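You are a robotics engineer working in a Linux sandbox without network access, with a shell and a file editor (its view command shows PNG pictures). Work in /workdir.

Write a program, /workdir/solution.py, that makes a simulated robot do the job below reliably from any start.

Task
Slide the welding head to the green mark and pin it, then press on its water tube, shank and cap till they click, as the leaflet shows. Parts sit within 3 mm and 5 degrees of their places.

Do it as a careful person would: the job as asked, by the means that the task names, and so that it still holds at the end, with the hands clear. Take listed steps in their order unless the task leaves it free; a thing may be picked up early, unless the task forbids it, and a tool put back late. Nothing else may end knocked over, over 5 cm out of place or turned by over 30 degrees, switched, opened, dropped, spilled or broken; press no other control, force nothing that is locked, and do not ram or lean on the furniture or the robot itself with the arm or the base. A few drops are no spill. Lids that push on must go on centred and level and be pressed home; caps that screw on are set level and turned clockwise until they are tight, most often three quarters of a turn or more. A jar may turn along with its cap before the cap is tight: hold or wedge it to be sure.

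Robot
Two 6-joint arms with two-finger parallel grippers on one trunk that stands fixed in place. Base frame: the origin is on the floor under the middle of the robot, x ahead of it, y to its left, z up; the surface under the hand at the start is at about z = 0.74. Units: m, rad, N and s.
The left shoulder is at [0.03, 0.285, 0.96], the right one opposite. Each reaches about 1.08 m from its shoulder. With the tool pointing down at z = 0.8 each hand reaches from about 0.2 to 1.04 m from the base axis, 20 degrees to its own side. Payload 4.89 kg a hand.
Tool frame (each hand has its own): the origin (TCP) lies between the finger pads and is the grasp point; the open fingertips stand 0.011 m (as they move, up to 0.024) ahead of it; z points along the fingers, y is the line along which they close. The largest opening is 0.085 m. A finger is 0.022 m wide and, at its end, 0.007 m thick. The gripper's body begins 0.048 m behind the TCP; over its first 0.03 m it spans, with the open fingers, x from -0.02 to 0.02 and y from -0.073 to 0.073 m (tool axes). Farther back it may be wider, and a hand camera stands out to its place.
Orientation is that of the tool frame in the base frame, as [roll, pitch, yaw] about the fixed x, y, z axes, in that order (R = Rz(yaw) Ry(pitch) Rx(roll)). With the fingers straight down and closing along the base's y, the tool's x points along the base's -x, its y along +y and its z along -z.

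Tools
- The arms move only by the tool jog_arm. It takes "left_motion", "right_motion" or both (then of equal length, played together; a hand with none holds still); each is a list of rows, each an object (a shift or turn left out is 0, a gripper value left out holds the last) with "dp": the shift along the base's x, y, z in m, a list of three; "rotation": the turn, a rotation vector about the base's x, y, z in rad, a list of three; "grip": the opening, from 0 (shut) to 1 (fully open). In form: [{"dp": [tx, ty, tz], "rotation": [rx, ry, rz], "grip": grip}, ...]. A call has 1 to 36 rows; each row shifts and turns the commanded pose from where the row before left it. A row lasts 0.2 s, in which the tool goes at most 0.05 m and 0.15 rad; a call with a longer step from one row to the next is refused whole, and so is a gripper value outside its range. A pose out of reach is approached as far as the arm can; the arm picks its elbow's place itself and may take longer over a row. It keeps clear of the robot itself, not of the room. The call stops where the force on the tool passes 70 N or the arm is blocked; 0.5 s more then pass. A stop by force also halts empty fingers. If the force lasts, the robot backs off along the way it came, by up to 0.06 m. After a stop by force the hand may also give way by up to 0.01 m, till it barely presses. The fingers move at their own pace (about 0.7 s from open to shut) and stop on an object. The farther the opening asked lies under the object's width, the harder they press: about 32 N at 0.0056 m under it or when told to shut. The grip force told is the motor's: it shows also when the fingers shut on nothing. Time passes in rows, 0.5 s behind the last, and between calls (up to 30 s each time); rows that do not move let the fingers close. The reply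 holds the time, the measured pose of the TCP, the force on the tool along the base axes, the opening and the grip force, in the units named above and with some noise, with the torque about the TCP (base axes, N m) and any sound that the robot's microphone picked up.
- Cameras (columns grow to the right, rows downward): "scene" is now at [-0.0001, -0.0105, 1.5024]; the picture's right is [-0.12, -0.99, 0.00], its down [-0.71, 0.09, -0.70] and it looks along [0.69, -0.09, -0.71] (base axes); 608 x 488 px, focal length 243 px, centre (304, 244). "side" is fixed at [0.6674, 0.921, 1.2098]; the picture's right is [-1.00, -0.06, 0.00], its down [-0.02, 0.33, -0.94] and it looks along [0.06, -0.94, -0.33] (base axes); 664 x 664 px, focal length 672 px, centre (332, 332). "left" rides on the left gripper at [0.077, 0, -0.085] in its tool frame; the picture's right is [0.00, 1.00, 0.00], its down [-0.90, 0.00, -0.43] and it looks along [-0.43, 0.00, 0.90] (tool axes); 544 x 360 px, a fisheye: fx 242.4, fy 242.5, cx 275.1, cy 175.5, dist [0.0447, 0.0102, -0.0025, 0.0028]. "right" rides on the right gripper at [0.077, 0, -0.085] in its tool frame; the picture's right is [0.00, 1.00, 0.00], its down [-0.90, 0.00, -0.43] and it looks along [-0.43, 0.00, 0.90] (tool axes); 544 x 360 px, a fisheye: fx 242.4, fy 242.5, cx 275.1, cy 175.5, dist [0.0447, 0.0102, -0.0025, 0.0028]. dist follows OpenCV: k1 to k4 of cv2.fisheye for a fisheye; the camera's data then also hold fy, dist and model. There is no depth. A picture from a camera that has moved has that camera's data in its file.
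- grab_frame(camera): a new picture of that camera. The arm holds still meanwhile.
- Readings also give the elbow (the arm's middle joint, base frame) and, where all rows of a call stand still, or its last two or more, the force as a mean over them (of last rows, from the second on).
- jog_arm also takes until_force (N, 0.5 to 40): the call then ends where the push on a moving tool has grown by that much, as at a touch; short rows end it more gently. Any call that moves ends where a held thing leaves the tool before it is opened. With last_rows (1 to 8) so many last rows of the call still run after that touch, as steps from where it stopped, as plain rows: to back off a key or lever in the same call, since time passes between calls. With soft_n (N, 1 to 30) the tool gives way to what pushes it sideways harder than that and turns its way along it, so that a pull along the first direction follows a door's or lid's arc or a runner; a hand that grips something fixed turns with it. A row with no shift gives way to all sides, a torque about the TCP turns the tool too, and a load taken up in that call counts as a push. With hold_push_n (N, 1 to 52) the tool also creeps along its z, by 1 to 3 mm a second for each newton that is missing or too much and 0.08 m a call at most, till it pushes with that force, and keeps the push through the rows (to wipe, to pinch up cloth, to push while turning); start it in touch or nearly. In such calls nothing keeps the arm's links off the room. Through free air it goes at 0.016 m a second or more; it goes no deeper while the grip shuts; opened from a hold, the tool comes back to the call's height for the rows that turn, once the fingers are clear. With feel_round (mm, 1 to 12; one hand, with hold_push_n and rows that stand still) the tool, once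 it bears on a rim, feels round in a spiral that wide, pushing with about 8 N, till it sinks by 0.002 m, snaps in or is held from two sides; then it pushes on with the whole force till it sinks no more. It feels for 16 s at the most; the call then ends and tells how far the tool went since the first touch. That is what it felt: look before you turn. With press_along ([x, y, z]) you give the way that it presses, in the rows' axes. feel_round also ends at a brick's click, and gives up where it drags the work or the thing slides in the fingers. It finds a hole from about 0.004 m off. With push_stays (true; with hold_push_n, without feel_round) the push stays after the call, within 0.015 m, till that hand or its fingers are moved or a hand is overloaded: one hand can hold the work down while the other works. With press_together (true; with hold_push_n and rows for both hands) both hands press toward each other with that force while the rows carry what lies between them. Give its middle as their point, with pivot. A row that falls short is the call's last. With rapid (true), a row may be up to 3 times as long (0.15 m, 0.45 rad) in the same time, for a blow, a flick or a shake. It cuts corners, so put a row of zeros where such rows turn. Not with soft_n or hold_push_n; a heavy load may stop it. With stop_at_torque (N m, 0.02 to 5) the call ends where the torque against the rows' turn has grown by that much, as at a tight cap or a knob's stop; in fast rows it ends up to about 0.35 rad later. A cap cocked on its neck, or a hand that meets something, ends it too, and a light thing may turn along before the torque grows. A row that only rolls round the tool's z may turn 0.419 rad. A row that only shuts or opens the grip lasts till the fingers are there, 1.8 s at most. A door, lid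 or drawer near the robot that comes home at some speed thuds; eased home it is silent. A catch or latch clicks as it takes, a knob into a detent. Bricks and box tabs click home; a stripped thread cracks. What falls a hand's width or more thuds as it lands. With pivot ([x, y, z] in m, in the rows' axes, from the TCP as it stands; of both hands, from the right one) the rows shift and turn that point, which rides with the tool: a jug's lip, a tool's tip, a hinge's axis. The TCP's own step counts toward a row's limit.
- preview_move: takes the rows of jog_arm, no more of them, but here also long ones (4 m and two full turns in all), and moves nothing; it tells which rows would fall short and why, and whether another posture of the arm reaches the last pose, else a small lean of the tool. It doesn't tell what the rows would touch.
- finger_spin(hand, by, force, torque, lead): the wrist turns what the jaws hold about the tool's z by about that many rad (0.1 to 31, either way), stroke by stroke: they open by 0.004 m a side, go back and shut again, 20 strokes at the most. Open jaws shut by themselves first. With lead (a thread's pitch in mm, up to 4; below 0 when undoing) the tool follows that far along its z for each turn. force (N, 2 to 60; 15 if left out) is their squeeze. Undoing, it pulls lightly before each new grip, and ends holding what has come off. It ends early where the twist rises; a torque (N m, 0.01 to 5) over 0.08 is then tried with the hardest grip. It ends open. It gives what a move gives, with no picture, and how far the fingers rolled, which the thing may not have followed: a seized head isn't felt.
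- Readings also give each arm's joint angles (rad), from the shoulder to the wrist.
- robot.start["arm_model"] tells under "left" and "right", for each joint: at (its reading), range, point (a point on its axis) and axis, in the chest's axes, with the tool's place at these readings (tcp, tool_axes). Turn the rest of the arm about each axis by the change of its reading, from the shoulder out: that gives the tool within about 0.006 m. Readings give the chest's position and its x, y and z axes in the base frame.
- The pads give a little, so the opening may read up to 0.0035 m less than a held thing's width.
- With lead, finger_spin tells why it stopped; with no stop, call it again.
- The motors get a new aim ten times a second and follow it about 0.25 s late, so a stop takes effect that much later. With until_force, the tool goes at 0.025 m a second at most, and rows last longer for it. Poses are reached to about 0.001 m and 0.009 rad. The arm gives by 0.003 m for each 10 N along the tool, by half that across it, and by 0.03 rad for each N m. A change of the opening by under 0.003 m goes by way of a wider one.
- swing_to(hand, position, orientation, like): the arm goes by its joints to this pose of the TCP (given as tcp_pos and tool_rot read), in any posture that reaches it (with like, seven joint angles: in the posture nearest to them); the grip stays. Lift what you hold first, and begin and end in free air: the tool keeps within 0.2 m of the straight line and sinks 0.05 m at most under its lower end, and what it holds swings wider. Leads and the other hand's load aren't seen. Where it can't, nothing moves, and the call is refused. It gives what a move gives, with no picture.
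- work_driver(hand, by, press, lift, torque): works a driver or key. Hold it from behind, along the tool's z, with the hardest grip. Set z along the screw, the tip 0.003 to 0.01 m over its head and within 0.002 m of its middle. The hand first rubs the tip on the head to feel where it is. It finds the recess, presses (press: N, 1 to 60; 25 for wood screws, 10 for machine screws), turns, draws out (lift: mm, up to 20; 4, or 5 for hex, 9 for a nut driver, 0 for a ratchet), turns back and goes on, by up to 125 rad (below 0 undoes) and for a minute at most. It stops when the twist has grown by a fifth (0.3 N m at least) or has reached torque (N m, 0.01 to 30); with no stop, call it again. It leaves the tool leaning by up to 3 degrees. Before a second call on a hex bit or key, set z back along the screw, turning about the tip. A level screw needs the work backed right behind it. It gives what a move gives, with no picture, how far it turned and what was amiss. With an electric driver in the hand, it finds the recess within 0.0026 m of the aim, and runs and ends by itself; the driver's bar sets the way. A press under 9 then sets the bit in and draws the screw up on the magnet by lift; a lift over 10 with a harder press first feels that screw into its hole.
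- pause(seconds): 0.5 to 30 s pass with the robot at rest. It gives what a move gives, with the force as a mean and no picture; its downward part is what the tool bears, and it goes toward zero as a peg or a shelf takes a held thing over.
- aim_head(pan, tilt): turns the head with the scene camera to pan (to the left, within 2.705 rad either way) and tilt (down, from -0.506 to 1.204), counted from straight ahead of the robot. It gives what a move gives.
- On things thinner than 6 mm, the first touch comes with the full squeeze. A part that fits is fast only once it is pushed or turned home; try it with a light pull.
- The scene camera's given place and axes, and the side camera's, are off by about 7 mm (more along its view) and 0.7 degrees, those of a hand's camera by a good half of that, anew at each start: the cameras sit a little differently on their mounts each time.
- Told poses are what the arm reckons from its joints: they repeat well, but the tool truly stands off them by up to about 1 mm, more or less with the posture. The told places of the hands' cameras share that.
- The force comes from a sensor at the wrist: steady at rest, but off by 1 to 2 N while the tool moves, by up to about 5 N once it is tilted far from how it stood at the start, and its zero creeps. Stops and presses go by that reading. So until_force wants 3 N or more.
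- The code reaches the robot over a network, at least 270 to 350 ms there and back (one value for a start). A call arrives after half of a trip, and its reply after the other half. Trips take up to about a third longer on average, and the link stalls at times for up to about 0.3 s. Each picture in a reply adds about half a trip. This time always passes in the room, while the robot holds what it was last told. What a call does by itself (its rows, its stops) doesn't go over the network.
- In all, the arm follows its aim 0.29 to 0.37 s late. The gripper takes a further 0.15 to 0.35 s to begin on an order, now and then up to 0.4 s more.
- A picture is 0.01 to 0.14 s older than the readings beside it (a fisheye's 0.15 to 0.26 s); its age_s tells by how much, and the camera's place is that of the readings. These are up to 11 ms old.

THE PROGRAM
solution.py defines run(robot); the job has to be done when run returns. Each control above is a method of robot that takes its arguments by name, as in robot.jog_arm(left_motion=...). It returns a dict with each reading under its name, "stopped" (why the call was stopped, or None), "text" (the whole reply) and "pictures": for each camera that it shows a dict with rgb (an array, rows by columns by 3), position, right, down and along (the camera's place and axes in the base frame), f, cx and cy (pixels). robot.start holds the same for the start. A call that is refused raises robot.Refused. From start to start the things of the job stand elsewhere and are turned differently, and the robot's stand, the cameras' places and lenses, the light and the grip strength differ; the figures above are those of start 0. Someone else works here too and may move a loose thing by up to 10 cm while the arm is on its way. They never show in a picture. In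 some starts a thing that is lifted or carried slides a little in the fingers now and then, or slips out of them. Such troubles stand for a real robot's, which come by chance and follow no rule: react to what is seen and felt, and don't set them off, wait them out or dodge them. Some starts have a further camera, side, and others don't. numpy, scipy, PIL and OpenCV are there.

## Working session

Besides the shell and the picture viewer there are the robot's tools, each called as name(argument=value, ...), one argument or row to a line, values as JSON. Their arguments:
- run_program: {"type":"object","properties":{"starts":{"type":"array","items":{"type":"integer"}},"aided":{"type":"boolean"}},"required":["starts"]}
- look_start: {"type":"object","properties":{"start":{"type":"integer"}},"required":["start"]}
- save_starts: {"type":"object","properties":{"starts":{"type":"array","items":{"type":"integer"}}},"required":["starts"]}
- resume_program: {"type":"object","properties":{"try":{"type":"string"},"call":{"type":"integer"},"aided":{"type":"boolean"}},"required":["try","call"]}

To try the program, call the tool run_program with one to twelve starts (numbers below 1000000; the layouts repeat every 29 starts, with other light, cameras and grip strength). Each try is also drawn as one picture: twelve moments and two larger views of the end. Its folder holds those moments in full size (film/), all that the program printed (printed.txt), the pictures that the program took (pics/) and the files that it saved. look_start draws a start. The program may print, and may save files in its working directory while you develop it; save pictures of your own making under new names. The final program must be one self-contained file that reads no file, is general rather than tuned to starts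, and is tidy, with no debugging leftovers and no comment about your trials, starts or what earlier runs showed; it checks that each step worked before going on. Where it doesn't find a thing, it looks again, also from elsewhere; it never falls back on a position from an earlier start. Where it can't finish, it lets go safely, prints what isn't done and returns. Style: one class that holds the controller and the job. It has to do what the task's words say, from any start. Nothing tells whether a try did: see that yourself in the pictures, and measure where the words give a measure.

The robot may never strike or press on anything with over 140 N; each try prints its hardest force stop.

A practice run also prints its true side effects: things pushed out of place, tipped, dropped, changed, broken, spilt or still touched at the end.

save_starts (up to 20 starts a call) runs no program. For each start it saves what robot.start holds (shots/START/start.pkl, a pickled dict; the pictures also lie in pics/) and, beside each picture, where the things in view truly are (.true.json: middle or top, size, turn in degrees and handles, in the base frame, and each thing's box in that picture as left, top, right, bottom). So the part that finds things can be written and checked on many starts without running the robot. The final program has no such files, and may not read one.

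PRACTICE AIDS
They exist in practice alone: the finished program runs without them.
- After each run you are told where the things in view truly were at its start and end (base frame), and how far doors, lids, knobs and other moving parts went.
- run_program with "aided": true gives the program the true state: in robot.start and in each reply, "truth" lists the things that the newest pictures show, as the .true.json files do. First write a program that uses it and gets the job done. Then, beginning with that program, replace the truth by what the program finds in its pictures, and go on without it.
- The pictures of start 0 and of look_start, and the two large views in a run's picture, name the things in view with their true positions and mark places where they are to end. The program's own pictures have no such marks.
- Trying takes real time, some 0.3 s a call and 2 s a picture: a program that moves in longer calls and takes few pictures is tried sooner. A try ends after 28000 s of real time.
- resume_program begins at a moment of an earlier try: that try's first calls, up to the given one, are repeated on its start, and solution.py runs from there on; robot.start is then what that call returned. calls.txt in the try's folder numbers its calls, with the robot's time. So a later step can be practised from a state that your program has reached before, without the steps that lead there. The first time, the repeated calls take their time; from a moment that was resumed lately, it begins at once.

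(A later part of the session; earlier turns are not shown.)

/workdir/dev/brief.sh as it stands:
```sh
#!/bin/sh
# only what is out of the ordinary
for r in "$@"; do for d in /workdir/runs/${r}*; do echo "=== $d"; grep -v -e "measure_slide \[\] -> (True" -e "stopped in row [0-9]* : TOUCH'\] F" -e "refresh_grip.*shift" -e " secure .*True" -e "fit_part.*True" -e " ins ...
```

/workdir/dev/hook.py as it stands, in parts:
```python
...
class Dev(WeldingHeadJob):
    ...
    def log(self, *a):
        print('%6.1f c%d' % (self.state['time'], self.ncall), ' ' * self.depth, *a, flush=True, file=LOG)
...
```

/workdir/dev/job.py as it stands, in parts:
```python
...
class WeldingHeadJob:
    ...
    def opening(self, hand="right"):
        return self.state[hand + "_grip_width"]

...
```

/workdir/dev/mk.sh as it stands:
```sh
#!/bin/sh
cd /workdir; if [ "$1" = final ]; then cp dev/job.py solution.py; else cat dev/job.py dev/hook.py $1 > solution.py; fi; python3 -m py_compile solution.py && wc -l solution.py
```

```bash
cd /workdir; cut -c1-230 runs/027_start28/log.txt | head -70
```

```text
 322.9 c160       spot_propped ['tube'] -> [(np.float64(0.53), 76), (np.float64(0.42), 45), (np.float64(0.42), 60)] (pic 58, cpu 2.1)
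 322.9 c160      inspect ['tube'] -> (True, 'shank [ 0.826 -0.047  0.788] t0 err [-0.3 -0.2  0.2] t0 | cap [ 0.723 -0.105  0.75 ] t0 err [-0.   0.2 -0.3] t0 | tube [0.612 0.064 0.78 ] t104 err [ 0.6 -0.6 -0.2] t102 holder [ 0.4766
 322.9 c160      plan_grip ['tube'] -> None (pic 58, cpu 18.7)
 322.9 c160      plan_drag ['tube'] -> None (pic 58, cpu 0.7)
 322.9 c160      plan_grip ['tube'] -> None (pic 58, cpu 18.1)
 322.9 c160      plan_drag ['tube'] -> None (pic 58, cpu 0.8)
 322.9 c160      plan_grip ['tube'] -> LIFT head 25 lean -30 h 62 open 49 w 6 cost 23.2 (pic 58, cpu 19.2)
 322.9 c160      plan_drag ['tube'] -> cost 12.7 head 70 lean 60 shift [-17. -47.] (pic 58, cpu 0.8)
 366.4 c164       TRUTH moved brass water tube [0.611, 0.065, 0.78] -> [0.612, 0.066, 0.783] 90 -20.0
 366.4 c164       . {'until_force': 3} ['stopped in row 12 : TOUCH'] F [1.9, 0.8, 0.0] w 0.0 
 367.7 c165       . {'until_force': 3} ['stopped in row 2 : TOUCH'] F [2.8, 1.1, 0.4] w 0.0 
 371.6 c166       TRUTH moved brass water tube [0.612, 0.066, 0.783] -> [0.634, 0.081, 0.762] 126 -43.0
 373.9 c167      drag ['tube'] -> [ 0.5805 -0.0222  0.8824  1.2202  1.054 ] (pic 58, cpu 0.2)
 373.9 c167     fit_part ['tube'] -> no (pic 58, cpu 66.2)
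 397.7 c180       spot_propped ['tube'] -> [(np.float64(0.87), 53), (np.float64(0.88), 52), (np.float64(0.89), 53)] (pic 63, cpu 2.0)
 397.7 c180      inspect ['tube'] -> (True, 'shank [ 0.826 -0.047  0.788] t0 err [-0.3 -0.2  0.2] t0 | cap [ 0.723 -0.105  0.75 ] t0 err [-0.   0.2 -0.3] t0 | tube [0.633 0.081 0.761] t127 err [-0.6 -0.2 -0.9] t126 holder [ 0.4766
 431.8 c194       spot_propped ['tube'] -> [(np.float64(0.89), 54), (np.float64(0.89), 55), (np.float64(0.89), 54)] (pic 68, cpu 1.9)
 431.8 c194      inspect ['tube'] -> (True, 'shank [ 0.826 -0.047  0.788] t0 err [-0.3 -0.2  0.2] t0 | cap [ 0.723 -0.105  0.75 ] t0 err [-0.   0.2 -0.3] t0 | tube [0.634 0.08  0.761] t126 err [-0.5 -0.7 -1.4] t126 holder [ 0.4766
 431.8 c194      plan_grip ['tube'] -> LIFT head -12 lean -15 h 62 open 43 w 6 cost 7.9 (pic 68, cpu 5.9)
 458.4 c201       TRUTH moved brass water tube [0.634, 0.081, 0.762] -> [0.629, 0.098, 0.765] 133 -37.0
 460.5 c202      pick ['tube'] -> (True, 0.0059, 21.0, array([53.7029,  0.    , -9.0558])) (pic 70, cpu 0.2)
 471.4 c204       . {'until_force': 3} ['stopped in row 15 : TOUCH'] F [0.2, 1.3, 1.4] w 0.0056 foot-seat [  68.5 -308.6  -53.3]
 472.8 c205       . {'until_force': 3} ['stopped in row 3 : TOUCH'] F [-0.2, 1.3, 0.9] w 0.0056 foot-seat [  68.4 -308.8  -53.2]
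 477.9 c208      set_down [] -> None (pic 70, cpu 0.3)
 477.9 c208     fit_part ['tube'] -> no (pic 70, cpu 19.9)
 500.2 c221      inspect ['tube'] -> (True, 'shank [ 0.826 -0.047  0.788] t0 err [-0.3 -0.2  0.2] t0 | cap [ 0.722 -0.105  0.75 ] t0 err [-0.5 -0.1 -0.1] t0 | tube [ 0.662 -0.252  0.743] t91 err [-0.4 -1.4  0.1] t90 holder [ 0.476
 500.2 c221      plan_grip ['tube'] -> fit head 16 lean -41 h 46 open 26 w 6 cost 0.4 (pic 75, cpu 0.1)
 522.4 c229      pick ['tube'] -> (True, 0.0056, 20.8, array([28.7067,  0.    , 53.4702])) (pic 77, cpu 0.2)
 527.3 c231       pic 78 true-believed [1.  0.9 0.5] tilt 1 / 0.3
 527.3 c231       measure_slide [] -> (False, [3, 5], array([0.5643, 0.0493, 0.7395, 0.0018]), np.float64(0.0)) (pic 78, cpu 0.0)
 527.3 c231        fit_in_hand [] -> d [-0.7 -0.2 -0.3] lean -0.2 share 0.83 (pic 78, cpu 0.0)
 527.3 c231       check_in_hand [] -> (np.True_, array([28.0363, -0.1932, 53.206 ]), np.float64(49.8), 'true-believed [ 0.9  1.1 -0.2] tilt 1 / 0.1') (pic 78, cpu 0.3)
 530.4 c232      aim_part [] -> (True, 'foot-seat [ 0.2  0.4 41.5]', array([ 0., 50.])) (pic 78, cpu 0.4)
 541.6 c239       . {'until_force': 4} ['heard: snap', 'stopped in row 9 : TOUCH'] F [0.1, 1.7, 0.8] w 0.0056 foot-seat [ 0.6 -0.1  1.5]
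 543.1 c240       . {'until_force': 4} ['stopped in row 4 : TOUCH'] F [0.2, 2.1, 0.8] w 0.0056 foot-seat [ 0.7 -0.1  1.5]
 545.2 c241       . {'hold_push_n': 5} [] F [0.5, 1.5, 4.3] w 0.0056 foot-seat [ 0.9 -0.   1.5]
 545.2 c241      push_home [] -> (True, 'foot-seat [ 0.9 -0.   1.5]') (pic 78, cpu 0.0)
 553.6 c246      seen_on_seat ['tube'] -> (array([0.5643, 0.0493, 0.7995]), array([0., 0., 1.])) (pic 79, cpu 0.1)
 553.6 c246     fit_part ['tube'] -> True (pic 79, cpu 6.2)
 562.1 c251      inspect ['shank'] -> (True, 'cap [ 0.723 -0.105  0.75 ] t0 err [-0.1 -0.1 -0.3] t0 | shank [ 0.825 -0.048  0.788] t0 err [-0.8 -0.7  0.2] t0 holder [ 0.4766 -0.2176  0.7397  1.0427]') (pic 81, cpu 1.7)
 562.1 c251      plan_grip ['shank'] -> fit head 26 lean 20 h 38 open 44 w 24 cost 0.0 (pic 81, cpu 0.0)
 577.5 c258      pick ['shank'] -> (True, 0.0244, 21.7, array([17.644 ,  0.    , 59.5297])) (pic 83, cpu 0.2)
 581.3 c259        . {} ['heard: thud', 'stopped in row 15 : the held thing left the tool'] F [-0.3, 0.6, 0.1] w 0.0 foot-seat [107.3 -95.9  86. ]
 581.3 c259       travel [] -> FAILED [ 0.5613 -0.0457  0.9495  0.0018  0.3395] at [ 0.6679 -0.0474  0.9495  0.1861  0.349 ] (pic 83, cpu 0.0)
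 581.3 c259      aim_part [] -> (False, '', array([11., 20.])) (pic 83, cpu 0.0)
 581.3 c259     fit_part ['shank'] -> no (pic 83, cpu 1.9)
 587.2 c263      inspect ['shank'] -> (True, 'cap [ 0.723 -0.105  0.75 ] t0 err [-0.2 -0.  -0.4] t0 | shank [ 0.791 -0.046  0.788] t0 err [-0.6 -1.1  0.2] t0 holder [ 0.4766 -0.2176  0.7397  1.0427]') (pic 85, cpu 1.6)
 595.6 c267      inspect ['shank'] -> (True, 'cap [ 0.723 -0.105  0.75 ] t0 err [ 0.2 -0.2 -0.4] t0 | shank [ 0.792 -0.046  0.788] t0 err [-0.1 -1.1  0.2] t0 holder [ 0.4766 -0.2176  0.7397  1.0427]') (pic 87, cpu 1.7)
 595.6 c267      plan_grip ['shank'] -> fit head 27 lean 20 h 38 open 44 w 24 cost 0.0 (pic 87, cpu 0.0)
 611.3 c274      pick ['shank'] -> (True, 0.0237, 21.8, array([17.4119,  0.    , 59.499 ])) (pic 89, cpu 0.2)
 615.5 c276       pic 90 true-believed [0.1 0.5 0.3] tilt 0 / 0.5
 615.5 c276       measure_slide [] -> (True, [0, 1, 3, 4, 5], array([0.5651, 0.0492, 0.7395, 0.002 ]), np.float64(0.0001)) (pic 90, cpu 0.0)
 615.5 c276        fit_in_hand [] -> d [-0.3 -0.5 -0.3] lean -0.1 share 0.89 (pic 90, cpu 0.0)
 615.5 c276       check_in_hand [] -> (np.True_, array([17.1406, -0.5453, 59.198 ]), np.float64(19.5), 'true-believed [ 0.   1.1 -0.1] tilt 0 / 0.6') (pic 90, cpu 0.3)
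 619.4 c277      aim_part [] -> (True, 'foot-seat [-0.   0.4 86.2]', array([ 0., 19.])) (pic 90, cpu 0.5)
 634.8 c284       . {'until_force': 4} ['stopped in row 8 : TOUCH'] F [-1.5, 0.8, -1.9] w 0.0237 foot-seat [ 0.3 -0.1  1.5]
 636.5 c285       . {'until_force': 4} ['stopped in row 4 : TOUCH'] F [-0.8, 0.6, -1.8] w 0.0237 foot-seat [ 0.3 -0.2  1.5]
 638.5 c286       . {'hold_push_n': 12} ['heard: snap'] F [-2.9, -0.5, 9.9] w 0.0237 foot-seat [ 0.1 -0.4  0.2]
 638.5 c286      push_home [] -> (True, 'foot-seat [ 0.1 -0.4  0.2]') (pic 90, cpu 0.0)
 646.8 c291      seen_on_seat ['shank'] -> (array([0.5651, 0.0493, 0.8013]), array([0., 0., 1.])) (pic 91, cpu 0.1)
 646.8 c291     fit_part ['shank'] -> True (pic 91, cpu 4.1)
 653.8 c295      inspect ['cap'] -> (True, 'cap [ 0.723 -0.105  0.75 ] t0 err [-0.4 -0.1 -0.3] t0 holder [ 0.4766 -0.2176  0.7397  1.0427]') (pic 93, cpu 1.1)
 653.8 c295      plan_grip ['cap'] -> fit head 25 lean 20 h 4.5 open 36 w 16 cost 0.0 (pic 93, cpu 0.0)
 664.5 c299       TRUTH moved copper tip cap [0.723, -0.105, 0.75] -> [0.658, -0.092, 0.75] 0 -155.0
 664.5 c300       follow_part ['cap'] -> LOST (pic 95, cpu 0.1)
 667.8 c301      pick ['cap'] -> (False, 0.0359, 0.1, None) (pic 95, cpu 0.2)
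 667.8 c301     fit_part ['cap'] -> no (pic 95, cpu 1.3)
 673.8 c305      inspect ['cap'] -> (True, 'cap [ 0.658 -0.093  0.75 ] t0 err [-0.4 -0.5 -0.2] t0 holder [ 0.4766 -0.2176  0.7397  1.0427]') (pic 97, cpu 0.9)
 681.5 c309      inspect ['cap'] -> (True, 'cap [ 0.658 -0.092  0.75 ] t0 err [-0.5 -0.  -0.2] t0 holder [ 0.4766 -0.2176  0.7397  1.0427]') (pic 99, cpu 0.9)
 681.5 c309      plan_grip ['cap'] -> fit head 19 lean 20 h 4.5 open 36 w 16 cost 0.1 (pic 99, cpu 0.0)
```

View /workdir/runs/027_start28/film.png

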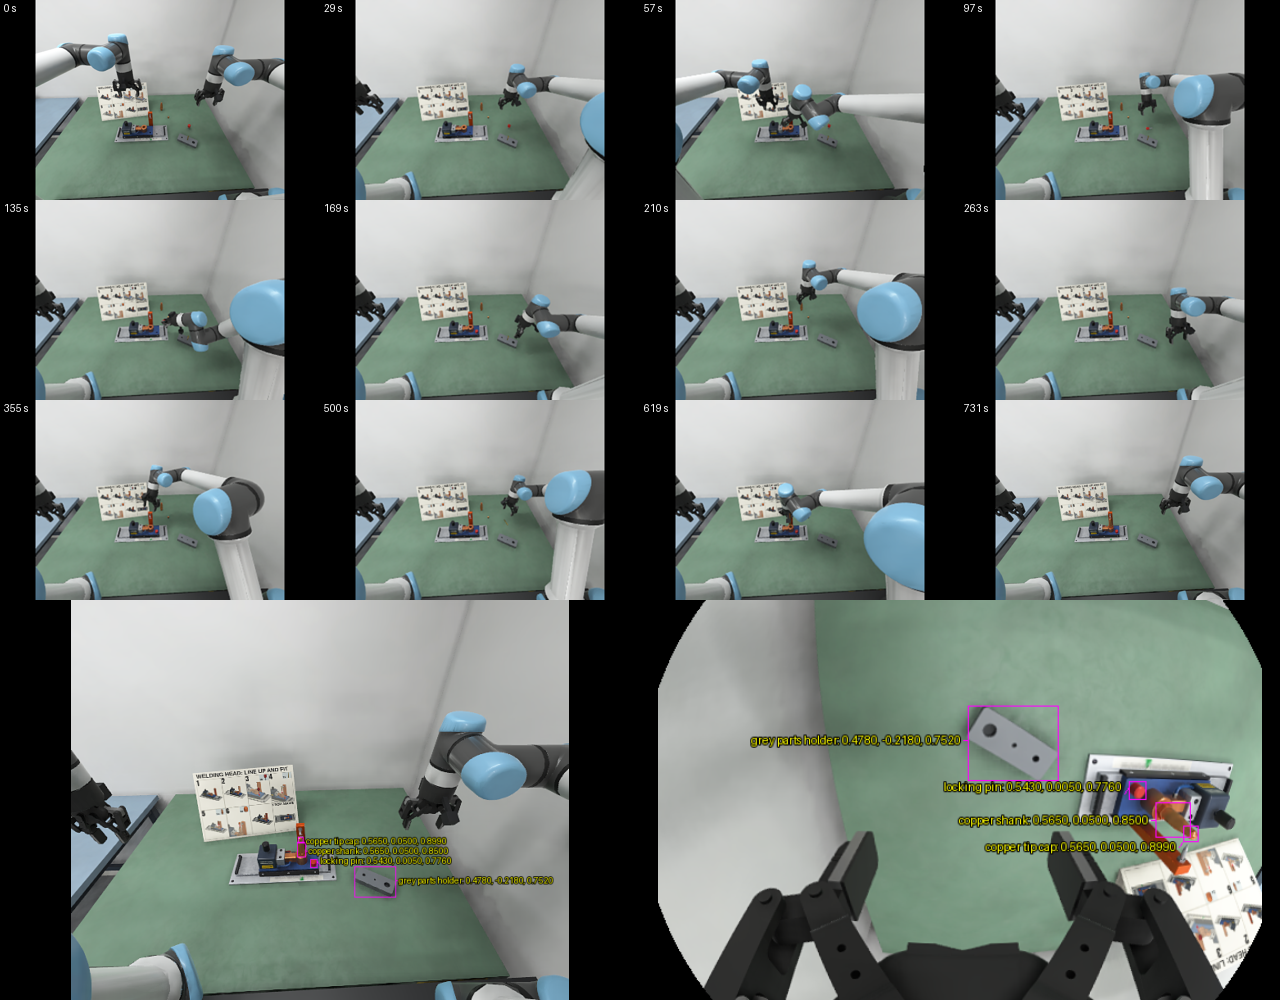

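```bash
cd /workdir; cp dev/job.py dev/job_v6.py; cat > dev/sab2.py <<'E'


_rng = np.random.default_rng()
_left = {'pin': 1, 'tube': 2, 'shank': 1, 'cap': 2}
_jog = WeldingHeadJob.jog
_check = Dev.check_in_hand
def _checked(self, view):
    self.armed = True
    return _check(self, view)
Dev.check_in_hand = _checked
Dev.armed = False
def _sabotaged(self, hand, rows, **o):
    if hand == 'right' and self.held and not o and self.armed and len(rows) > 3:
        self.armed = False
        if _left[self.held[0]] > 0:
            _left[self.held[0]] -= 1
            rows = [dict(r) for r in rows] + [{}, {}, {}, {}]
            k = int(_rng.integers(0, len(rows) - 4))
            rows[k]['grip'] = (self.opening() + 0.004) / 0.085
            rows[k + 3]['grip'] = 0
            self.log('SABOTAGE', self.held[0], 'row', k, 'of', len(rows))
    return _jog(self, hand, rows, **o)
Dev.jog = _sabotaged
E
dev/mk.sh dev/sab2.py; cat dev/b2.sh
```

```text
1891 solution.py
#!/bin/sh
W=${W:-170} /workdir/dev/brief.sh "$@" | grep -v -e "check_in_hand \[\] -> (T" -e survey -e slide_head -e "aim_part" -e "fit_part" -e "seen_on_seat.*(\[0., 0., 1.\])" -e "spot_propped.*\[\] " -e "plan_grip.*lean 20 .*cost 0\." | sed 's/(pic \([0-9]*\))/#\1/; s/stopped in row [0-9]* : //; s/the right tool went since the first touch/went/; s/it sank and bears again, or is held from two sides/SANK/'
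```

run_program(
  starts=[30,32,34,36],
  aided=true,
)

```text
start 30: the program ran to its end; ended at 456 s after 205 calls; force stops 0; side effects: none; picture: runs/028_start30/film.png
truly, at the start (base frame, m): locking pin middle [0.974, -0.218, 0.765], turned 29.0 degrees; brass water tube middle [0.778, -0.335, 0.78], turned -96.0 degrees; copper shank middle [0.631, -0.157, 0.788], turned -35.0 degrees; copper tip cap middle [0.657, -0.235, 0.75], turned 51.0 degrees; welding head middle [0.815, 0.075, 0.792], slid to 0.0 (shut 0.0, open 0.05); grey parts holder middle [0.778, -0.335, 0.752], turned -96.0 degrees
truly, at the end (base frame, m): locking pin middle [0.793, -0.095, 0.776], turned 57.0 degrees; brass water tube middle [0.815, -0.05, 0.834], turned -43.0 degrees; copper shank middle [0.815, -0.05, 0.85], turned -60.0 degrees; copper tip cap middle [0.815, -0.05, 0.899], turned 29.0 degrees
truly, parts that move: welding head slides from 0 (shut) to 50 (open) mm: 0 at the start, -0.8 to 50.5 on the way, 49.6 at the end
Done: the head is pinned at the mark, and tube, shank and cap have clicked home.

start 32: the program ran to its end; ended at 636 s after 282 calls; force stops 0; side effects: none; picture: runs/028_start32/film.png
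truly, at the start (base frame, m): locking pin middle [0.672, -0.26, 0.765], turned -164.0 degrees; brass water tube middle [0.769, -0.282, 0.78], turned -84.0 degrees; copper shank middle [0.88, -0.173, 0.788], turned -70.0 degrees; copper tip cap middle [0.859, -0.232, 0.75], turned -32.0 degrees; welding head middle [0.765, 0.075, 0.792], slid to 0.0 (shut 0.0, open 0.05)
truly, at the end (base frame, m): locking pin middle [0.743, -0.095, 0.776], turned -124.0 degrees; brass water tube middle [0.765, -0.05, 0.834], turned 106.0 degrees; copper shank middle [0.765, -0.05, 0.85], turned -143.0 degrees; copper tip cap middle [0.765, -0.05, 0.899], turned -42.0 degrees; grey parts holder middle [0.769, -0.282, 0.752], turned -84.0 degrees
truly, parts that move: welding head slides from 0 (shut) to 50 (open) mm: 0 at the start, -1 to 51.1 on the way, 50.4 at the end
Done: the head is pinned at the mark, and tube, shank and cap have clicked home.

start 34: the program ran to its end; ended at 1915 s after 821 calls; force stops 0; side effects: none; picture: runs/028_start34/film.png
truly, at the start (base frame, m): locking pin middle [0.746, -0.186, 0.765], turned -178.0 degrees; brass water tube middle [0.595, -0.176, 0.78], turned -108.0 degrees; copper shank middle [0.909, -0.189, 0.788], turned 33.0 degrees; copper tip cap middle [0.724, -0.242, 0.75], turned 9.0 degrees; grey parts holder middle [0.595, -0.176, 0.752], turned -108.0 degrees; welding head middle [0.765, 0.074, 0.792], slid to 0.0 (shut 0.0, open 0.05)
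truly, at the end (base frame, m): locking pin middle [0.743, -0.095, 0.776], turned -124.0 degrees; brass water tube middle [0.765, -0.049, 0.834], turned 76.0 degrees; copper shank middle [0.765, -0.049, 0.85], turned -30.0 degrees; copper tip cap middle [0.765, -0.049, 0.899], turned 120.0 degrees; grey parts holder middle [0.595, -0.176, 0.752], turned -108.0 degrees
truly, parts that move: welding head slides from 0 (shut) to 50 (open) mm: 0 at the start, -0.1 to 50.4 on the way, 49.2 at the end
Done: the head is pinned at the mark, and tube, shank and cap have clicked home.

start 36: the program ran to its end; ended at 1022 s after 453 calls; force stops 0; side effects: none; picture: runs/028_start36/film.png
truly, at the start (base frame, m): locking pin middle [0.854, -0.163, 0.765], turned 111.0 degrees; brass water tube middle [0.722, -0.174, 0.78], turned -58.0 degrees; copper shank middle [0.948, -0.068, 0.788], turned -127.0 degrees; copper tip cap middle [0.94, -0.217, 0.75], turned -68.0 degrees; welding head middle [0.815, 0.174, 0.792], slid to 0.0 (shut 0.0, open 0.05)
truly, at the end (base frame, m): locking pin middle [0.558, 0.14, 0.751], turned 138.0 degrees; brass water tube middle [0.722, -0.174, 0.78], turned -58.0 degrees; copper shank middle [0.948, -0.068, 0.788], turned -127.0 degrees; copper tip cap middle [0.94, -0.217, 0.75], turned -68.0 degrees; grey parts holder middle [0.722, -0.174, 0.752], turned -58.0 degrees
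truly, parts that move: welding head slides from 0 (shut) to 50 (open) mm: 0 at the start, -0.4 to 50.3 on the way, 50.3 at the end
Stopped: the pin would not go home. Not done: pin, tube, shank, cap.
```

```bash
cd /workdir; W=200 dev/b2.sh 028_start36 | head -60
```

```text
=== /workdir/runs/028_start36
 91.9 c40 SABOTAGE pin row 1 of 11
 97.0 c42 TRUTH moved locking pin [0.718, 0.181, 0.751] -> [0.716, 0.173, 0.752] 90 77.0
 107.5 c48 seen_on_seat ['pin'] -> None #18
 163.8 c73 plan_grip ['pin'] -> LIFT head -12 lean 15 h 39 open 43 w 23 cost 4.6 #28
 198.8 c87 set_down [] -> None #30
 220.5 c99 plan_grip ['pin'] -> LIFT head 49 lean 0 h 39 open 43 w 23 cost 3.0 #35
 256.6 c113 set_down [] -> None #37
 278.1 c125 plan_grip ['pin'] -> LIFT head 49 lean 0 h 39 open 43 w 23 cost 3.0 #42
 314.3 c139 set_down [] -> None #44
 336.3 c151 plan_grip ['pin'] -> LIFT head 49 lean 0 h 39 open 43 w 23 cost 3.0 #49
 371.6 c165 set_down [] -> None #51
 393.3 c177 plan_grip ['pin'] -> LIFT head 49 lean 0 h 39 open 43 w 23 cost 3.0 #56
 429.4 c191 set_down [] -> None #58
 450.7 c203 plan_grip ['pin'] -> LIFT head 49 lean 0 h 39 open 43 w 23 cost 3.0 #63
 487.4 c217 set_down [] -> None #65
 509.1 c229 plan_grip ['pin'] -> LIFT head 49 lean 0 h 39 open 43 w 23 cost 3.0 #70
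 544.7 c243 set_down [] -> None #72
 566.3 c255 plan_grip ['pin'] -> LIFT head 49 lean 0 h 39 open 43 w 23 cost 3.0 #77
 604.0 c269 set_down [] -> None #79
 625.5 c281 plan_grip ['pin'] -> LIFT head 49 lean 0 h 39 open 43 w 23 cost 3.0 #84
 661.8 c295 set_down [] -> None #86
 683.4 c307 plan_grip ['pin'] -> LIFT head 48 lean 0 h 39 open 43 w 23 cost 3.0 #91
 721.1 c321 set_down [] -> None #93
 743.0 c333 plan_grip ['pin'] -> LIFT head 49 lean 0 h 39 open 43 w 23 cost 3.0 #98
 781.1 c347 set_down [] -> None #100
 802.6 c359 plan_grip ['pin'] -> LIFT head 49 lean 0 h 39 open 43 w 23 cost 3.0 #105
 839.1 c373 set_down [] -> None #107
 860.6 c385 plan_grip ['pin'] -> LIFT head 49 lean 0 h 39 open 43 w 23 cost 3.0 #112
 898.0 c399 set_down [] -> None #114
 919.6 c411 plan_grip ['pin'] -> LIFT head 49 lean 0 h 39 open 43 w 23 cost 3.0 #119
 956.5 c425 set_down [] -> None #121
 978.2 c437 plan_grip ['pin'] -> LIFT head 49 lean 0 h 39 open 43 w 23 cost 3.0 #126
1015.7 c451 set_down [] -> None #128
```

```bash
cd /workdir; W=170 dev/b2.sh 028_start34 | grep -v "inspect\|TOUCH\|measure_slide\|spot_propped" | head -130
```

```text
=== /workdir/runs/028_start34
 90.7 c40 SABOTAGE pin row 0 of 11
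 106.9 c48 seen_on_seat ['pin'] -> None #18
 132.0 c61 plan_grip ['pin'] -> LIFT head 61 lean 45 h 39 open 43 w 23 cost 6.2 #23
 146.7 c63 follow_part ['pin'] -> LOST #24
 146.7 c63 pick ['pin'] -> (False, 0.0435, 0.1, None) #24
 172.3 c76 plan_grip ['pin'] -> LIFT head 32 lean 15 h 39 open 43 w 23 cost 5.9 #29
 216.3 c90 set_down [] -> None #31
 239.3 c103 plan_grip ['pin'] -> fit head 2 lean -41 h 39 open 43 w 23 cost 0.4 #36
 289.2 c123 push_home [] -> (True, 'foot-seat [ 0.4 -0.4 1.2]') #39
 325.3 c142 SABOTAGE tube row 7 of 16
 342.9 c150 seen_on_seat ['tube'] -> None #48
 394.8 c174 plan_grip ['tube'] -> fit head -50 lean -21 h 38 open 26 w 6 cost 2.9 #58
 417.1 c183 . {} ['the held thing left the tool'] F [0.8, 0.7, -0.3] w 0.0 foot-seat [-123.1 8.8 106.2]
 417.1 c183 travel [] -> FAILED [ 0.7395 -0.145 0.9016 -0.001 1.2249] at [ 0.6679 -0.0754 0.9286 -0.8812 -0.358 ] #60
 465.6 c206 plan_grip ['tube'] -> fit head -64 lean -41 h 46 open 26 w 6 cost 1.5 #70
 493.0 c216 SABOTAGE tube row 6 of 11
 519.9 c226 press_top ['tube'] -> None #75
 542.6 c239 plan_grip ['tube'] -> fit head 120 lean 52 h 54 open 18 w 6 cost 3.8 #80
 621.4 c264 tap_round [] -> 0 #81
 621.4 c264 push_home [] -> (False, 'foot-seat [ 1.2 -1.1 -2.4]') #81
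 668.8 c283 tap_round [] -> 0 #82
 668.8 c283 push_home [] -> (False, 'foot-seat [ 0.7 -1.1 -0.2]') #82
 684.0 c289 set_down [] -> None #82
 704.2 c300 plan_grip ['tube'] -> LIFT head -11 lean 30 h 48 open 30 w 6 cost 7.0 #87
 727.1 c304 TRUTH moved brass water tube [0.778, -0.047, 0.829] -> [0.778, -0.047, 0.831] 145 -109.0
 745.4 c311 set_down [] -> None #87
 768.9 c324 plan_grip ['tube'] -> fit head 45 lean -39 h 46 open 26 w 6 cost 0.4 #92
 837.6 c350 tap_round [] -> 0 #95
 837.6 c350 push_home [] -> (False, 'foot-seat [ 1. -2.1 0.2]') #95
 884.9 c369 tap_round [] -> 0 #96
 884.9 c369 push_home [] -> (False, 'foot-seat [ 0.6 -1.7 0.4]') #96
 908.6 c376 set_down [] -> None #96
 931.8 c388 plan_grip ['tube'] -> fit head -104 lean -40 h 46 open 26 w 6 cost 1.7 #101
 978.0 c408 push_home [] -> (True, 'foot-seat [ 0.4 -0. -0.4]') #104
1015.0 c425 . {} ['heard: thud', 'the held thing left the tool'] F [0.0, -0.3, 0.5] w 0.0 foot-seat [ 2.1 -94.9 86. ]
1015.0 c425 travel [] -> FAILED [ 0.7586 -0.1441 0.9501 -0.0012 0.3555] at [ 0.7604 -0.1437 0.9501 0.004 0.363 ] #109
1050.2 c442 SABOTAGE shank row 5 of 15
1056.1 c443 . {} ['heard: thud'] F [-0.1, -0.8, 0.9] w 0.0 foot-seat [-0.6 -0.3 85.6]
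1067.5 c449 seen_on_seat ['shank'] -> None #119
1124.2 c474 plan_grip ['shank'] -> LIFT head 11 lean 0 h 60 open 54 w 24 cost 4.5 #129
1143.4 c481 TRUTH moved copper shank [0.868, -0.083, 0.754] -> [0.867, -0.087, 0.754] 97 -82.0
1148.3 c483 . {} ['the held thing left the tool'] F [0.8, -0.6, 0.3] w 0.0 foot-seat [ 55.1 -57.1 78.8]
1148.3 c483 travel [] -> FAILED [ 0.8251 -0.3996 0.7971 0.0266 0.1344] at [ 0.8758 -0.0949 0.8868 0.1916 0.002 ] #131
1148.3 c483 set_down [] -> None #131
1204.0 c509 plan_grip ['shank'] -> LIFT head 15 lean 0 h 60 open 45 w 24 cost 3.5 #141
1242.5 c523 set_down [] -> None #143
1266.2 c536 plan_grip ['shank'] -> fit head 1 lean -26 h 38 open 44 w 24 cost 1.0 #148
1320.0 c560 settle_in_socket [] -> None #151
1344.2 c575 reseat_tube [] -> True #151
1358.0 c579 push_home [] -> (True, 'foot-seat [-0.1 -0.6 0.1]') #151
1396.8 c598 SABOTAGE cap row 1 of 9
1400.3 c599 . {} ['heard: thud'] F [-0.4, -1.2, 0.1] w 0.0 foot-seat [-0.3 -0.3 30.7]
1412.5 c606 seen_on_seat ['cap'] -> None #160
1437.7 c618 plan_grip ['cap'] -> LIFT head 75 lean 30 h 10.0 open 32 w 20 cost 16.0 #165
1437.7 c618 plan_drag ['cap'] -> cost 12.8 head 30 lean 30 shift [-22. -13.] #165
1460.4 c623 TRUTH moved copper tip cap [0.783, -0.124, 0.77] -> [0.783, -0.132, 0.771] 117 -127.0
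1462.8 c624 drag ['cap'] -> [ 0.7541 -0.1379 0.8835 0.5344 0.518 ] #165
1484.3 c636 plan_grip ['cap'] -> None #170
1484.3 c636 plan_drag ['cap'] -> cost 10.3 head 40 lean 0 shift [-50. 4.] #170
1510.0 c643 TRUTH moved copper tip cap [0.783, -0.133, 0.771] -> [0.782, -0.133, 0.77] 90 -92.0
1512.4 c644 drag ['cap'] -> [ 0.7301 -0.128 0.8831 0.6966 -0.002 ] #170
1535.0 c656 plan_grip ['cap'] -> None #175
1535.0 c656 plan_drag ['cap'] -> cost 10.4 head 47 lean 15 shift [-50. -2.] #175
1558.5 c661 TRUTH moved copper tip cap [0.782, -0.133, 0.77] -> [0.771, -0.133, 0.77] 90 -95.0
1560.8 c662 drag ['cap'] -> [ 0.7311 -0.1312 0.883 0.826 0.264 ] #175
1584.0 c674 plan_grip ['cap'] -> LIFT head 85 lean 0 h 10.0 open 40 w 20 cost 11.0 #180
1584.0 c674 plan_drag ['cap'] -> cost 10.4 head 40 lean 0 shift [-50. 4.] #180
1607.8 c679 TRUTH moved copper tip cap [0.771, -0.133, 0.77] -> [0.731, -0.129, 0.771] 80 -79.0
1610.1 c680 TRUTH moved copper tip cap [0.731, -0.129, 0.771] -> [0.731, -0.13, 0.77] 90 -95.0
1610.1 c680 drag ['cap'] -> [ 0.7172 -0.1292 0.882 0.6996 -0.005 ] #180
1632.6 c692 plan_grip ['cap'] -> LIFT head 85 lean 0 h 10.0 open 40 w 20 cost 9.1 #185
1659.7 c700 . {} ['heard: thud', 'the held thing left the tool'] F [0.7, -1.4, 0.7] w 0.0 foot-seat [ -50.6 -291.7 -40.1]
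1659.7 c700 travel [] -> FAILED [ 0.7123 -0.3514 0.7992 0.1061 -0.005 ] at [ 0.7127 -0.3511 0.8702 0.1066 0.002 ] #187
1659.7 c700 set_down [] -> None #187
1707.7 c725 plan_grip ['cap'] -> fit head -71 lean -38 h 4.5 open 36 w 16 cost 0.8 #197
1731.3 c735 SABOTAGE cap row 0 of 9
1734.8 c736 . {} ['heard: thud'] F [-1.6, -1.9, 1.5] w 0.0 foot-seat [-0.5 0.3 29.9]
1747.2 c743 seen_on_seat ['cap'] -> None #203
1796.3 c766 plan_grip ['cap'] -> LIFT head -7 lean 0 h 7 open 36 w 16 cost 3.2 #213
1832.1 c780 set_down [] -> None #215
1856.0 c793 plan_grip ['cap'] -> fit head -143 lean -38 h 4.5 open 36 w 16 cost 1.3 #220
1901.8 c814 push_home [] -> (True, 'foot-seat [2.2 0.2 1.3]') #223
```

```bash
cd /workdir; awk '$1>485 && $1<845' runs/028_start34/log.txt | cut -c1-250 | grep -v "fit_in_hand\|measure_slide"; awk '$1>155 && $1<280' runs/028_start36/log.txt | cut -c1-330
```

```text
 487.6 c214   pick ['tube'] -> (True, 0.0057, 40.9, array([29.9246,  0.    , 53.5259])) (pic 72, cpu 0.2)
 493.0 c216    pic 73 true-believed [ 1.9 -0.4  0.5] tilt 179 / 0.1
 493.0 c216    check_in_hand [] -> (np.True_, array([28.8303, -0.079 , 54.2268]), np.float64(49.0), 'true-believed [ 1.3 -0.4  0.1] tilt 179 / 1.0') (pic 73, cpu 0.2)
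 493.0 c216     SABOTAGE tube row 6 of 11
 497.2 c217   aim_part [] -> (False, '', array([-0., 49.])) (pic 73, cpu 0.3)
 504.9 c222   seen_on_seat ['tube'] -> (array([ 0.7629, -0.0498,  0.8062]), array([0., 0., 1.])) (pic 75, cpu 0.1)
 519.9 c226   press_top ['tube'] -> None (pic 75, cpu 0.0)
 519.9 c226  fit_part ['tube'] -> no (pic 75, cpu 11.6)
 542.6 c239    spot_propped ['tube'] -> [(np.float64(0.83), 32)] (pic 80, cpu 2.3)
 542.6 c239   inspect ['tube'] -> (True, 'shank [ 0.907 -0.19   0.788] t0 err [-2.2 -0.6 -0.2] t0 | cap [ 0.722 -0.241  0.75 ] t0 err [-2.2  0.7 -0.3] t0 | tube [ 0.777 -0.059  0.826] t32 err [ 1.6  0.4 -2.8] t140 holder [ 0.595  -0.175   0.7396  1.2
 542.6 c239   plan_grip ['tube'] -> fit head 120 lean 52 h 54 open 18 w 6 cost 3.8 (pic 80, cpu 0.6)
 561.2 c241    . {'until_force': 6} ['stopped in row 7 : TOUCH'] F [0.5, -0.9, 1.2] w 0.0183 
 562.5 c242    . {'until_force': 6} ['stopped in row 3 : TOUCH'] F [0.3, 0.9, 1.5] w 0.018 
 571.3 c246   pick ['tube'] -> (True, 0.006, 40.9, array([24.2514, -0.    , 74.6623])) (pic 80, cpu 0.1)
 578.0 c248    pic 81 true-believed [-0.4  0.   0.9] tilt 177 / 0.3
 578.0 c248    check_in_hand [] -> (np.True_, array([23.4703, -0.3353, 76.0984]), np.float64(18.7), 'true-believed [-0.9  0.4  2. ] tilt 177 / 1.5') (pic 81, cpu 0.3)
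 581.8 c249   aim_part [] -> (True, 'foot-seat [ 0.1  0.4 41. ]', array([-0., 19.])) (pic 81, cpu 0.5)
 594.0 c256    . {'until_force': 4} ['stopped in row 12 : TOUCH'] F [-0.6, -0.4, 0.9] w 0.0057 foot-seat [-0.   0.4 -1.5]
 595.8 c257    . {'until_force': 4} ['stopped in row 5 : TOUCH'] F [-0.5, -0.6, 1.2] w 0.0057 foot-seat [-0.1  0.4 -1.5]
 598.0 c258    . {'hold_push_n': 7} [] F [-1.3, -1.1, 7.8] w 0.0057 foot-seat [ 0.   0.6 -1.5]
 601.4 c259     . {'until_force': 6} ['stopped in row 13 : TOUCH'] F [-0.4, -0.6, 1.5] w 0.0057 foot-seat [ 1.8  0.4 -2.6]
 605.0 c260     . {'until_force': 6} ['stopped in row 14 : TOUCH'] F [0.1, -0.7, 1.7] w 0.0057 foot-seat [-2.   0.2 -1.4]
 609.0 c261     . {'until_force': 6} ['stopped in row 16 : TOUCH'] F [-0.4, -0.5, 1.8] w 0.0057 foot-seat [ 0.7  2.3 -1.4]
 612.9 c262     . {'until_force': 6} ['stopped in row 15 : TOUCH'] F [0.3, -0.4, 1.6] w 0.0057 foot-seat [-0.7 -0.6 -1.5]
 617.0 c263     . {'until_force': 6} ['stopped in row 16 : TOUCH'] F [-0.4, -0.8, 1.6] w 0.0057 foot-seat [-1.5  2.3 -1.4]
 621.4 c264     . {'until_force': 6} ['stopped in row 17 : TOUCH'] F [0.1, 0.0, 1.8] w 0.0057 foot-seat [ 1.2 -1.1 -2.4]
 621.4 c264    tap_round [] -> 0 (pic 81, cpu 0.0)
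 621.4 c264   push_home [] -> (False, 'foot-seat [ 1.2 -1.1 -2.4]') (pic 81, cpu 0.0)
 626.5 c267    pic 82 true-believed [0.3 0.  2.3] tilt 179 / 0.3
 626.5 c267    check_in_hand [] -> (np.True_, array([22.7765, -0.4554, 76.0227]), np.float64(18.3), 'true-believed [-0.1  0.2  2. ] tilt 179 / 0.4') (pic 82, cpu 0.3)
 629.8 c268   aim_part [] -> (True, 'foot-seat [ 0.4  0.5 42. ]', array([-0., 19.])) (pic 82, cpu 0.4)
 641.7 c275    . {'until_force': 4} ['stopped in row 11 : TOUCH'] F [-0.3, -0.7, 1.6] w 0.0057 foot-seat [-0.2  0.3 -0.1]
 643.5 c276    . {'until_force': 4} ['stopped in row 5 : TOUCH'] F [-0.2, -0.4, 1.5] w 0.0057 foot-seat [-0.3  0.3 -0.1]
 645.6 c277    . {'hold_push_n': 7} [] F [-0.8, -0.6, 6.1] w 0.0057 foot-seat [-0.3  0.4 -0.2]
 649.2 c278     . {'until_force': 6} ['stopped in row 14 : TOUCH'] F [-0.2, -0.4, 1.5] w 0.0057 foot-seat [ 1.8 -0.1 -1.4]
 652.8 c279     . {'until_force': 6} ['stopped in row 14 : TOUCH'] F [0.0, -0.7, 1.5] w 0.0057 foot-seat [-2.5  0.5  0. ]
 656.9 c280     . {'until_force': 6} ['stopped in row 16 : TOUCH'] F [0.0, -0.7, 1.7] w 0.0057 foot-seat [ 0.5  2.4 -0.2]
 660.8 c281     . {'until_force': 6} ['stopped in row 16 : TOUCH'] F [0.4, -0.5, 1.5] w 0.0057 foot-seat [-1.3 -1.6 -0.2]
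 664.8 c282     . {'until_force': 6} ['stopped in row 16 : TOUCH'] F [0.0, -0.5, 1.8] w 0.0057 foot-seat [-1.1  2.2  0.1]
 668.8 c283     . {'until_force': 6} ['stopped in row 16 : TOUCH'] F [-0.1, -0.7, 1.6] w 0.0057 foot-seat [ 0.7 -1.1 -0.2]
 668.8 c283    tap_round [] -> 0 (pic 82, cpu 0.0)
 668.8 c283   push_home [] -> (False, 'foot-seat [ 0.7 -1.1 -0.2]') (pic 82, cpu 0.0)
 677.2 c285    . {'until_force': 3} ['stopped in row 20 : TOUCH'] F [-0.3, -0.1, 1.5] w 0.0057 foot-seat [ 1.1 -1.6 67.8]
 678.6 c286    . {'until_force': 3} ['stopped in row 3 : TOUCH'] F [-0.3, -0.1, 2.0] w 0.0057 foot-seat [ 1.  -1.6 67.8]
 684.0 c289   set_down [] -> None (pic 82, cpu 0.8)
 684.0 c289  fit_part ['tube'] -> no (pic 82, cpu 12.3)
 704.2 c300    spot_propped ['tube'] -> [(np.float64(0.82), 34), (np.float64(0.59), 16), (np.float64(0.57), 17)] (pic 87, cpu 2.4)
 704.2 c300   inspect ['tube'] -> (True, 'shank [ 0.907 -0.19   0.788] t0 err [-2.2 -0.6 -0.2] t0 | cap [ 0.722 -0.241  0.75 ] t0 err [-2.2  0.7 -0.3] t0 | tube [ 0.777 -0.046  0.827] t34 err [-1.3  1.1 -1.8] t140 holder [ 0.595  -0.175   0.7396  1.2
 704.2 c300   plan_grip ['tube'] -> LIFT head -11 lean 30 h 48 open 30 w 6 cost 7.0 (pic 87, cpu 4.5)
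 727.1 c304    TRUTH moved brass water tube [0.778, -0.047, 0.829] -> [0.778, -0.047, 0.831] 145 -109.0
 729.2 c305   pick ['tube'] -> (True, 0.0057, 41.4, array([43.4862,  0.    , 35.9705])) (pic 87, cpu 0.0)
 738.8 c307    . {'until_force': 3} ['stopped in row 12 : TOUCH'] F [1.1, -0.2, 0.4] w 0.0057 foot-seat [-273.3   75.5  -46.2]
 740.1 c308    . {'until_force': 3} ['stopped in row 3 : TOUCH'] F [0.7, -0.2, 0.3] w 0.0057 foot-seat [-273.3   75.5  -46.2]
 745.4 c311   set_down [] -> None (pic 87, cpu 0.2)
 745.4 c311  fit_part ['tube'] -> no (pic 87, cpu 12.9)
 768.9 c324   inspect ['tube'] -> (True, 'shank [ 0.907 -0.19   0.788] t0 err [-2.2 -0.6 -0.2] t0 | cap [ 0.722 -0.241  0.75 ] t0 err [-2.2  0.7 -0.3] t0 | tube [0.51  0.048 0.742] t89 err [-2.1 -0.2 -0.9] t90 holder [ 0.595  -0.175   0.7396  1.279 ]
 768.9 c324   plan_grip ['tube'] -> fit head 45 lean -39 h 46 open 26 w 6 cost 0.4 (pic 92, cpu 0.1)
 790.2 c332   pick ['tube'] -> (True, 0.006, 40.8, array([26.694 , -0.    , 53.2217])) (pic 94, cpu 0.2)
 795.4 c334    pic 95 true-believed [-0.4 -0.3  0.3] tilt 179 / 0.2
 795.4 c334    check_in_hand [] -> (np.True_, array([26.936 , -0.3953, 52.8394]), np.float64(50.6), 'true-believed [-0.2  0.1  0.3] tilt 179 / 0.6') (pic 95, cpu 0.3)
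 798.6 c335   aim_part [] -> (True, 'foot-seat [ 0.2  0.2 40.9]', array([-0., 50.])) (pic 95, cpu 0.4)
 810.4 c342    . {'until_force': 4} ['stopped in row 10 : TOUCH'] F [-1.4, -1.0, 2.5] w 0.0057 foot-seat [-0.6 -0.2  0.4]
 812.1 c343    . {'until_force': 4} ['stopped in row 5 : TOUCH'] F [-1.4, -1.3, 2.5] w 0.0057 foot-seat [-0.  -0.3  0.4]
 814.3 c344    . {'hold_push_n': 7} [] F [-2.2, -1.5, 7.0] w 0.0057 foot-seat [ 0.1 -0.2  0.3]
 818.0 c345     . {'until_force': 6} ['stopped in row 15 : TOUCH'] F [-1.6, -0.7, 2.5] w 0.0057 foot-seat [ 2.7  0.4 -0.8]
 821.9 c346     . {'until_force': 6} ['stopped in row 14 : TOUCH'] F [-1.3, -1.0, 2.0] w 0.0057 foot-seat [-2.3 -0.5  0.5]
 825.7 c347     . {'until_force': 6} ['stopped in row 15 : TOUCH'] F [-1.7, -0.9, 2.6] w 0.0057 foot-seat [0.6 1.1 0.2]
 829.7 c348     . {'until_force': 6} ['stopped in row 16 : TOUCH'] F [-1.7, -0.9, 2.6] w 0.0057 foot-seat [-0.8 -2.   0.5]
 833.6 c349     . {'until_force': 6} ['stopped in row 16 : TOUCH'] F [-1.2, -0.9, 2.7] w 0.0057 foot-seat [-1.4  1.1  0.5]
 837.6 c350     . {'until_force': 6} ['stopped in row 16 : TOUCH'] F [-1.5, -0.9, 2.2] w 0.0057 foot-seat [ 1.  -2.1  0.2]
 837.6 c350    tap_round [] -> 0 (pic 95, cpu 0.0)
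 837.6 c350   push_home [] -> (False, 'foot-seat [ 1.  -2.1  0.2]') (pic 95, cpu 0.0)
 842.8 c353    pic 96 true-believed [-0.3  0.3  1.3] tilt 180 / 0.2
 842.8 c353    check_in_hand [] -> (np.True_, array([27.1146, -0.1998, 52.5609]), np.float64(50.9), 'true-believed [-0.1  0.1  1.3] tilt 180 / 0.3') (pic 96, cpu 0.3)
 163.8 c73   inspect ['pin'] -> (True, 'tube [ 0.724 -0.174  0.78 ] t1 err [ 1.6 -0.  -0.4] t0 | shank [ 0.948 -0.067  0.788] t0 err [0.4 0.6 0.3] t0 | cap [ 0.941 -0.217  0.75 ] t0 err [ 1.3  0.2 -0.3] t0 | pin [0.717 0.173 0.752] t89 err [ 1.3 -0.2 -0.3] t90 holder [ 0.7219 -0.1724  0.7397 -1.0137]') (pic 28, cpu 3.2)
 163.8 c73   plan_grip ['pin'] -> LIFT head -12 lean 15 h 39 open 43 w 23 cost 4.6 (pic 28, cpu 0.5)
 182.6 c81   pick ['pin'] -> (True, 0.0229, 33.0, array([28.8384,  0.    ,  8.4037])) (pic 30, cpu 0.2)
 192.1 c83    . {'until_force': 3} ['stopped in row 17 : TOUCH'] F [-0.1, 0.1, 0.5] w 0.0229 foot-seat [-253.8  115.4    1.7]
 193.5 c84    . {'until_force': 3} ['stopped in row 3 : TOUCH'] F [-0.9, -0.3, 0.4] w 0.0229 foot-seat [-253.8  115.4    1.7]
 198.8 c87   set_down [] -> None (pic 30, cpu 0.3)
 198.8 c87  fit_part ['pin'] -> no (pic 30, cpu 8.9)
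 220.5 c99   inspect ['pin'] -> (True, 'tube [ 0.724 -0.174  0.78 ] t1 err [ 1.6 -0.  -0.4] t0 | shank [ 0.948 -0.067  0.788] t0 err [0.4 0.6 0.3] t0 | cap [ 0.941 -0.217  0.75 ] t0 err [ 1.3  0.2 -0.3] t0 | pin [0.559 0.139 0.752] t92 err [0.6 0.1 1.3] t90 holder [ 0.7219 -0.1724  0.7397 -1.0137]') (pic 35, cpu 4.1)
 220.5 c99   plan_grip ['pin'] -> LIFT head 49 lean 0 h 39 open 43 w 23 cost 3.0 (pic 35, cpu 0.4)
 241.9 c107   pick ['pin'] -> (True, 0.0226, 33.2, array([39.3184,  0.    , 12.5519])) (pic 37, cpu 0.2)
 249.9 c109    . {'until_force': 3} ['stopped in row 18 : TOUCH'] F [-0.5, -0.4, 1.0] w 0.0226 foot-seat [-254.3  116.1    1.4]
 251.3 c110    . {'until_force': 3} ['stopped in row 3 : TOUCH'] F [0.2, -0.2, 0.7] w 0.0226 foot-seat [-254.4  116.1    1.4]
 256.6 c113   set_down [] -> None (pic 37, cpu 0.3)
 256.6 c113  fit_part ['pin'] -> no (pic 37, cpu 5.0)
 278.1 c125   inspect ['pin'] -> (True, 'tube [ 0.724 -0.174  0.78 ] t1 err [ 1.6 -0.  -0.4] t0 | shank [ 0.948 -0.067  0.788] t0 err [0.4 0.6 0.3] t0 | cap [ 0.941 -0.217  0.75 ] t0 err [ 1.3  0.2 -0.3] t0 | pin [0.558 0.141 0.752] t92 err [1.2 0.  1.1] t90 holder [ 0.7219 -0.1724  0.7397 -1.0137]') (pic 42, cpu 4.1)
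 278.1 c125   plan_grip ['pin'] -> LIFT head 49 lean 0 h 39 open 43 w 23 cost 3.0 (pic 42, cpu 0.4)
```

```bash
cd /workdir; for s in 30 32; do W=170 dev/b2.sh 028_start$s | grep -v "inspect\|TOUCH\|measure_slide\|spot_propped" | head -60; done
```

```text
=== /workdir/runs/028_start30
 92.5 c40 SABOTAGE pin row 5 of 11
 128.7 c58 SABOTAGE tube row 6 of 16
 146.4 c66 seen_on_seat ['tube'] -> (([ 0.8194, -0.0406, 0.8023]), ([-0.2995, -0.5619, 0.7711])) #24
 146.4 c66 plan_grip ['tube'] -> fit head 62 lean 60 h 46 open 26 w 6 cost 0.7 #24
 164.7 c74 SABOTAGE tube row 5 of 14
 181.8 c82 seen_on_seat ['tube'] -> None #28
 206.6 c95 plan_grip ['tube'] -> LIFT head 90 lean 0 h 34 open 26 w 6 cost 4.7 #33
 249.6 c108 set_down [] -> None #35
 273.5 c121 plan_grip ['tube'] -> fit head -110 lean -39 h 46 open 26 w 6 cost 1.7 #40
 319.8 c141 push_home [] -> (True, 'foot-seat [ 1. -0.6 -0.5]') #43
 356.7 c159 SABOTAGE shank row 7 of 15
 378.9 c168 push_home [] -> (True, 'foot-seat [ 1.3 -0.2 19.8]') #49
 417.1 c187 SABOTAGE cap row 4 of 9
 441.4 c198 push_home [] -> (True, 'foot-seat [ 0.8 -0.1 5.4]') #55
=== /workdir/runs/028_start32
 113.4 c54 SABOTAGE pin row 3 of 11
 148.6 c72 SABOTAGE tube row 6 of 16
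 166.1 c80 seen_on_seat ['tube'] -> (([ 0.7732, -0.0489, 0.803 ]), ([-0.5898, -0.2181, 0.7775])) #29
 166.1 c80 plan_grip ['tube'] -> fit head 20 lean 59 h 38 open 26 w 6 cost 0.4 #29
 184.2 c88 SABOTAGE tube row 1 of 16
 189.2 c89 . {} ['heard: thud'] F [-1.3, -1.0, -0.7] w 0.0 foot-seat [ 0.5 0.5 41.1]
 201.8 c96 seen_on_seat ['tube'] -> None #33
 227.3 c109 plan_grip ['tube'] -> fit head -92 lean -28 h 38 open 26 w 6 cost 3.1 #38
 299.4 c134 tap_round [] -> 0 #41
 299.4 c134 push_home [] -> (False, 'foot-seat [ 1.1 -1.5 -0.3]') #41
 348.6 c153 tap_round [] -> 0 #42
 348.6 c153 push_home [] -> (False, 'foot-seat [ 1.2 -1.4 -0.9]') #42
 376.1 c160 set_down [] -> None #42
 399.9 c173 plan_grip ['tube'] -> fit head -111 lean -40 h 46 open 26 w 6 cost 1.7 #47
 445.8 c193 push_home [] -> (True, 'foot-seat [-0.4 -0. 0. ]') #50
 481.3 c211 SABOTAGE shank row 7 of 15
 486.2 c212 . {} ['heard: pop, thud'] F [-1.0, -1.9, -0.9] w 0.0 foot-seat [-0.2 0.8 86.8]
 507.5 c220 press_top ['shank'] -> 0.0003599011095175575 #57
 519.7 c225 . {} ['heard: pop'] F [-0.5, -1.4, -3.5] w 0.0241 foot-seat [ 0.2 0.7 24.9]
 555.6 c248 reseat_tube [] -> True #58
 569.1 c252 push_home [] -> (True, 'foot-seat [ 0.5 -0.4 0.2]') #58
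 606.3 c271 SABOTAGE cap row 4 of 9
 631.0 c280 press_top ['cap'] -> 0.0006881090503881859 #65
```

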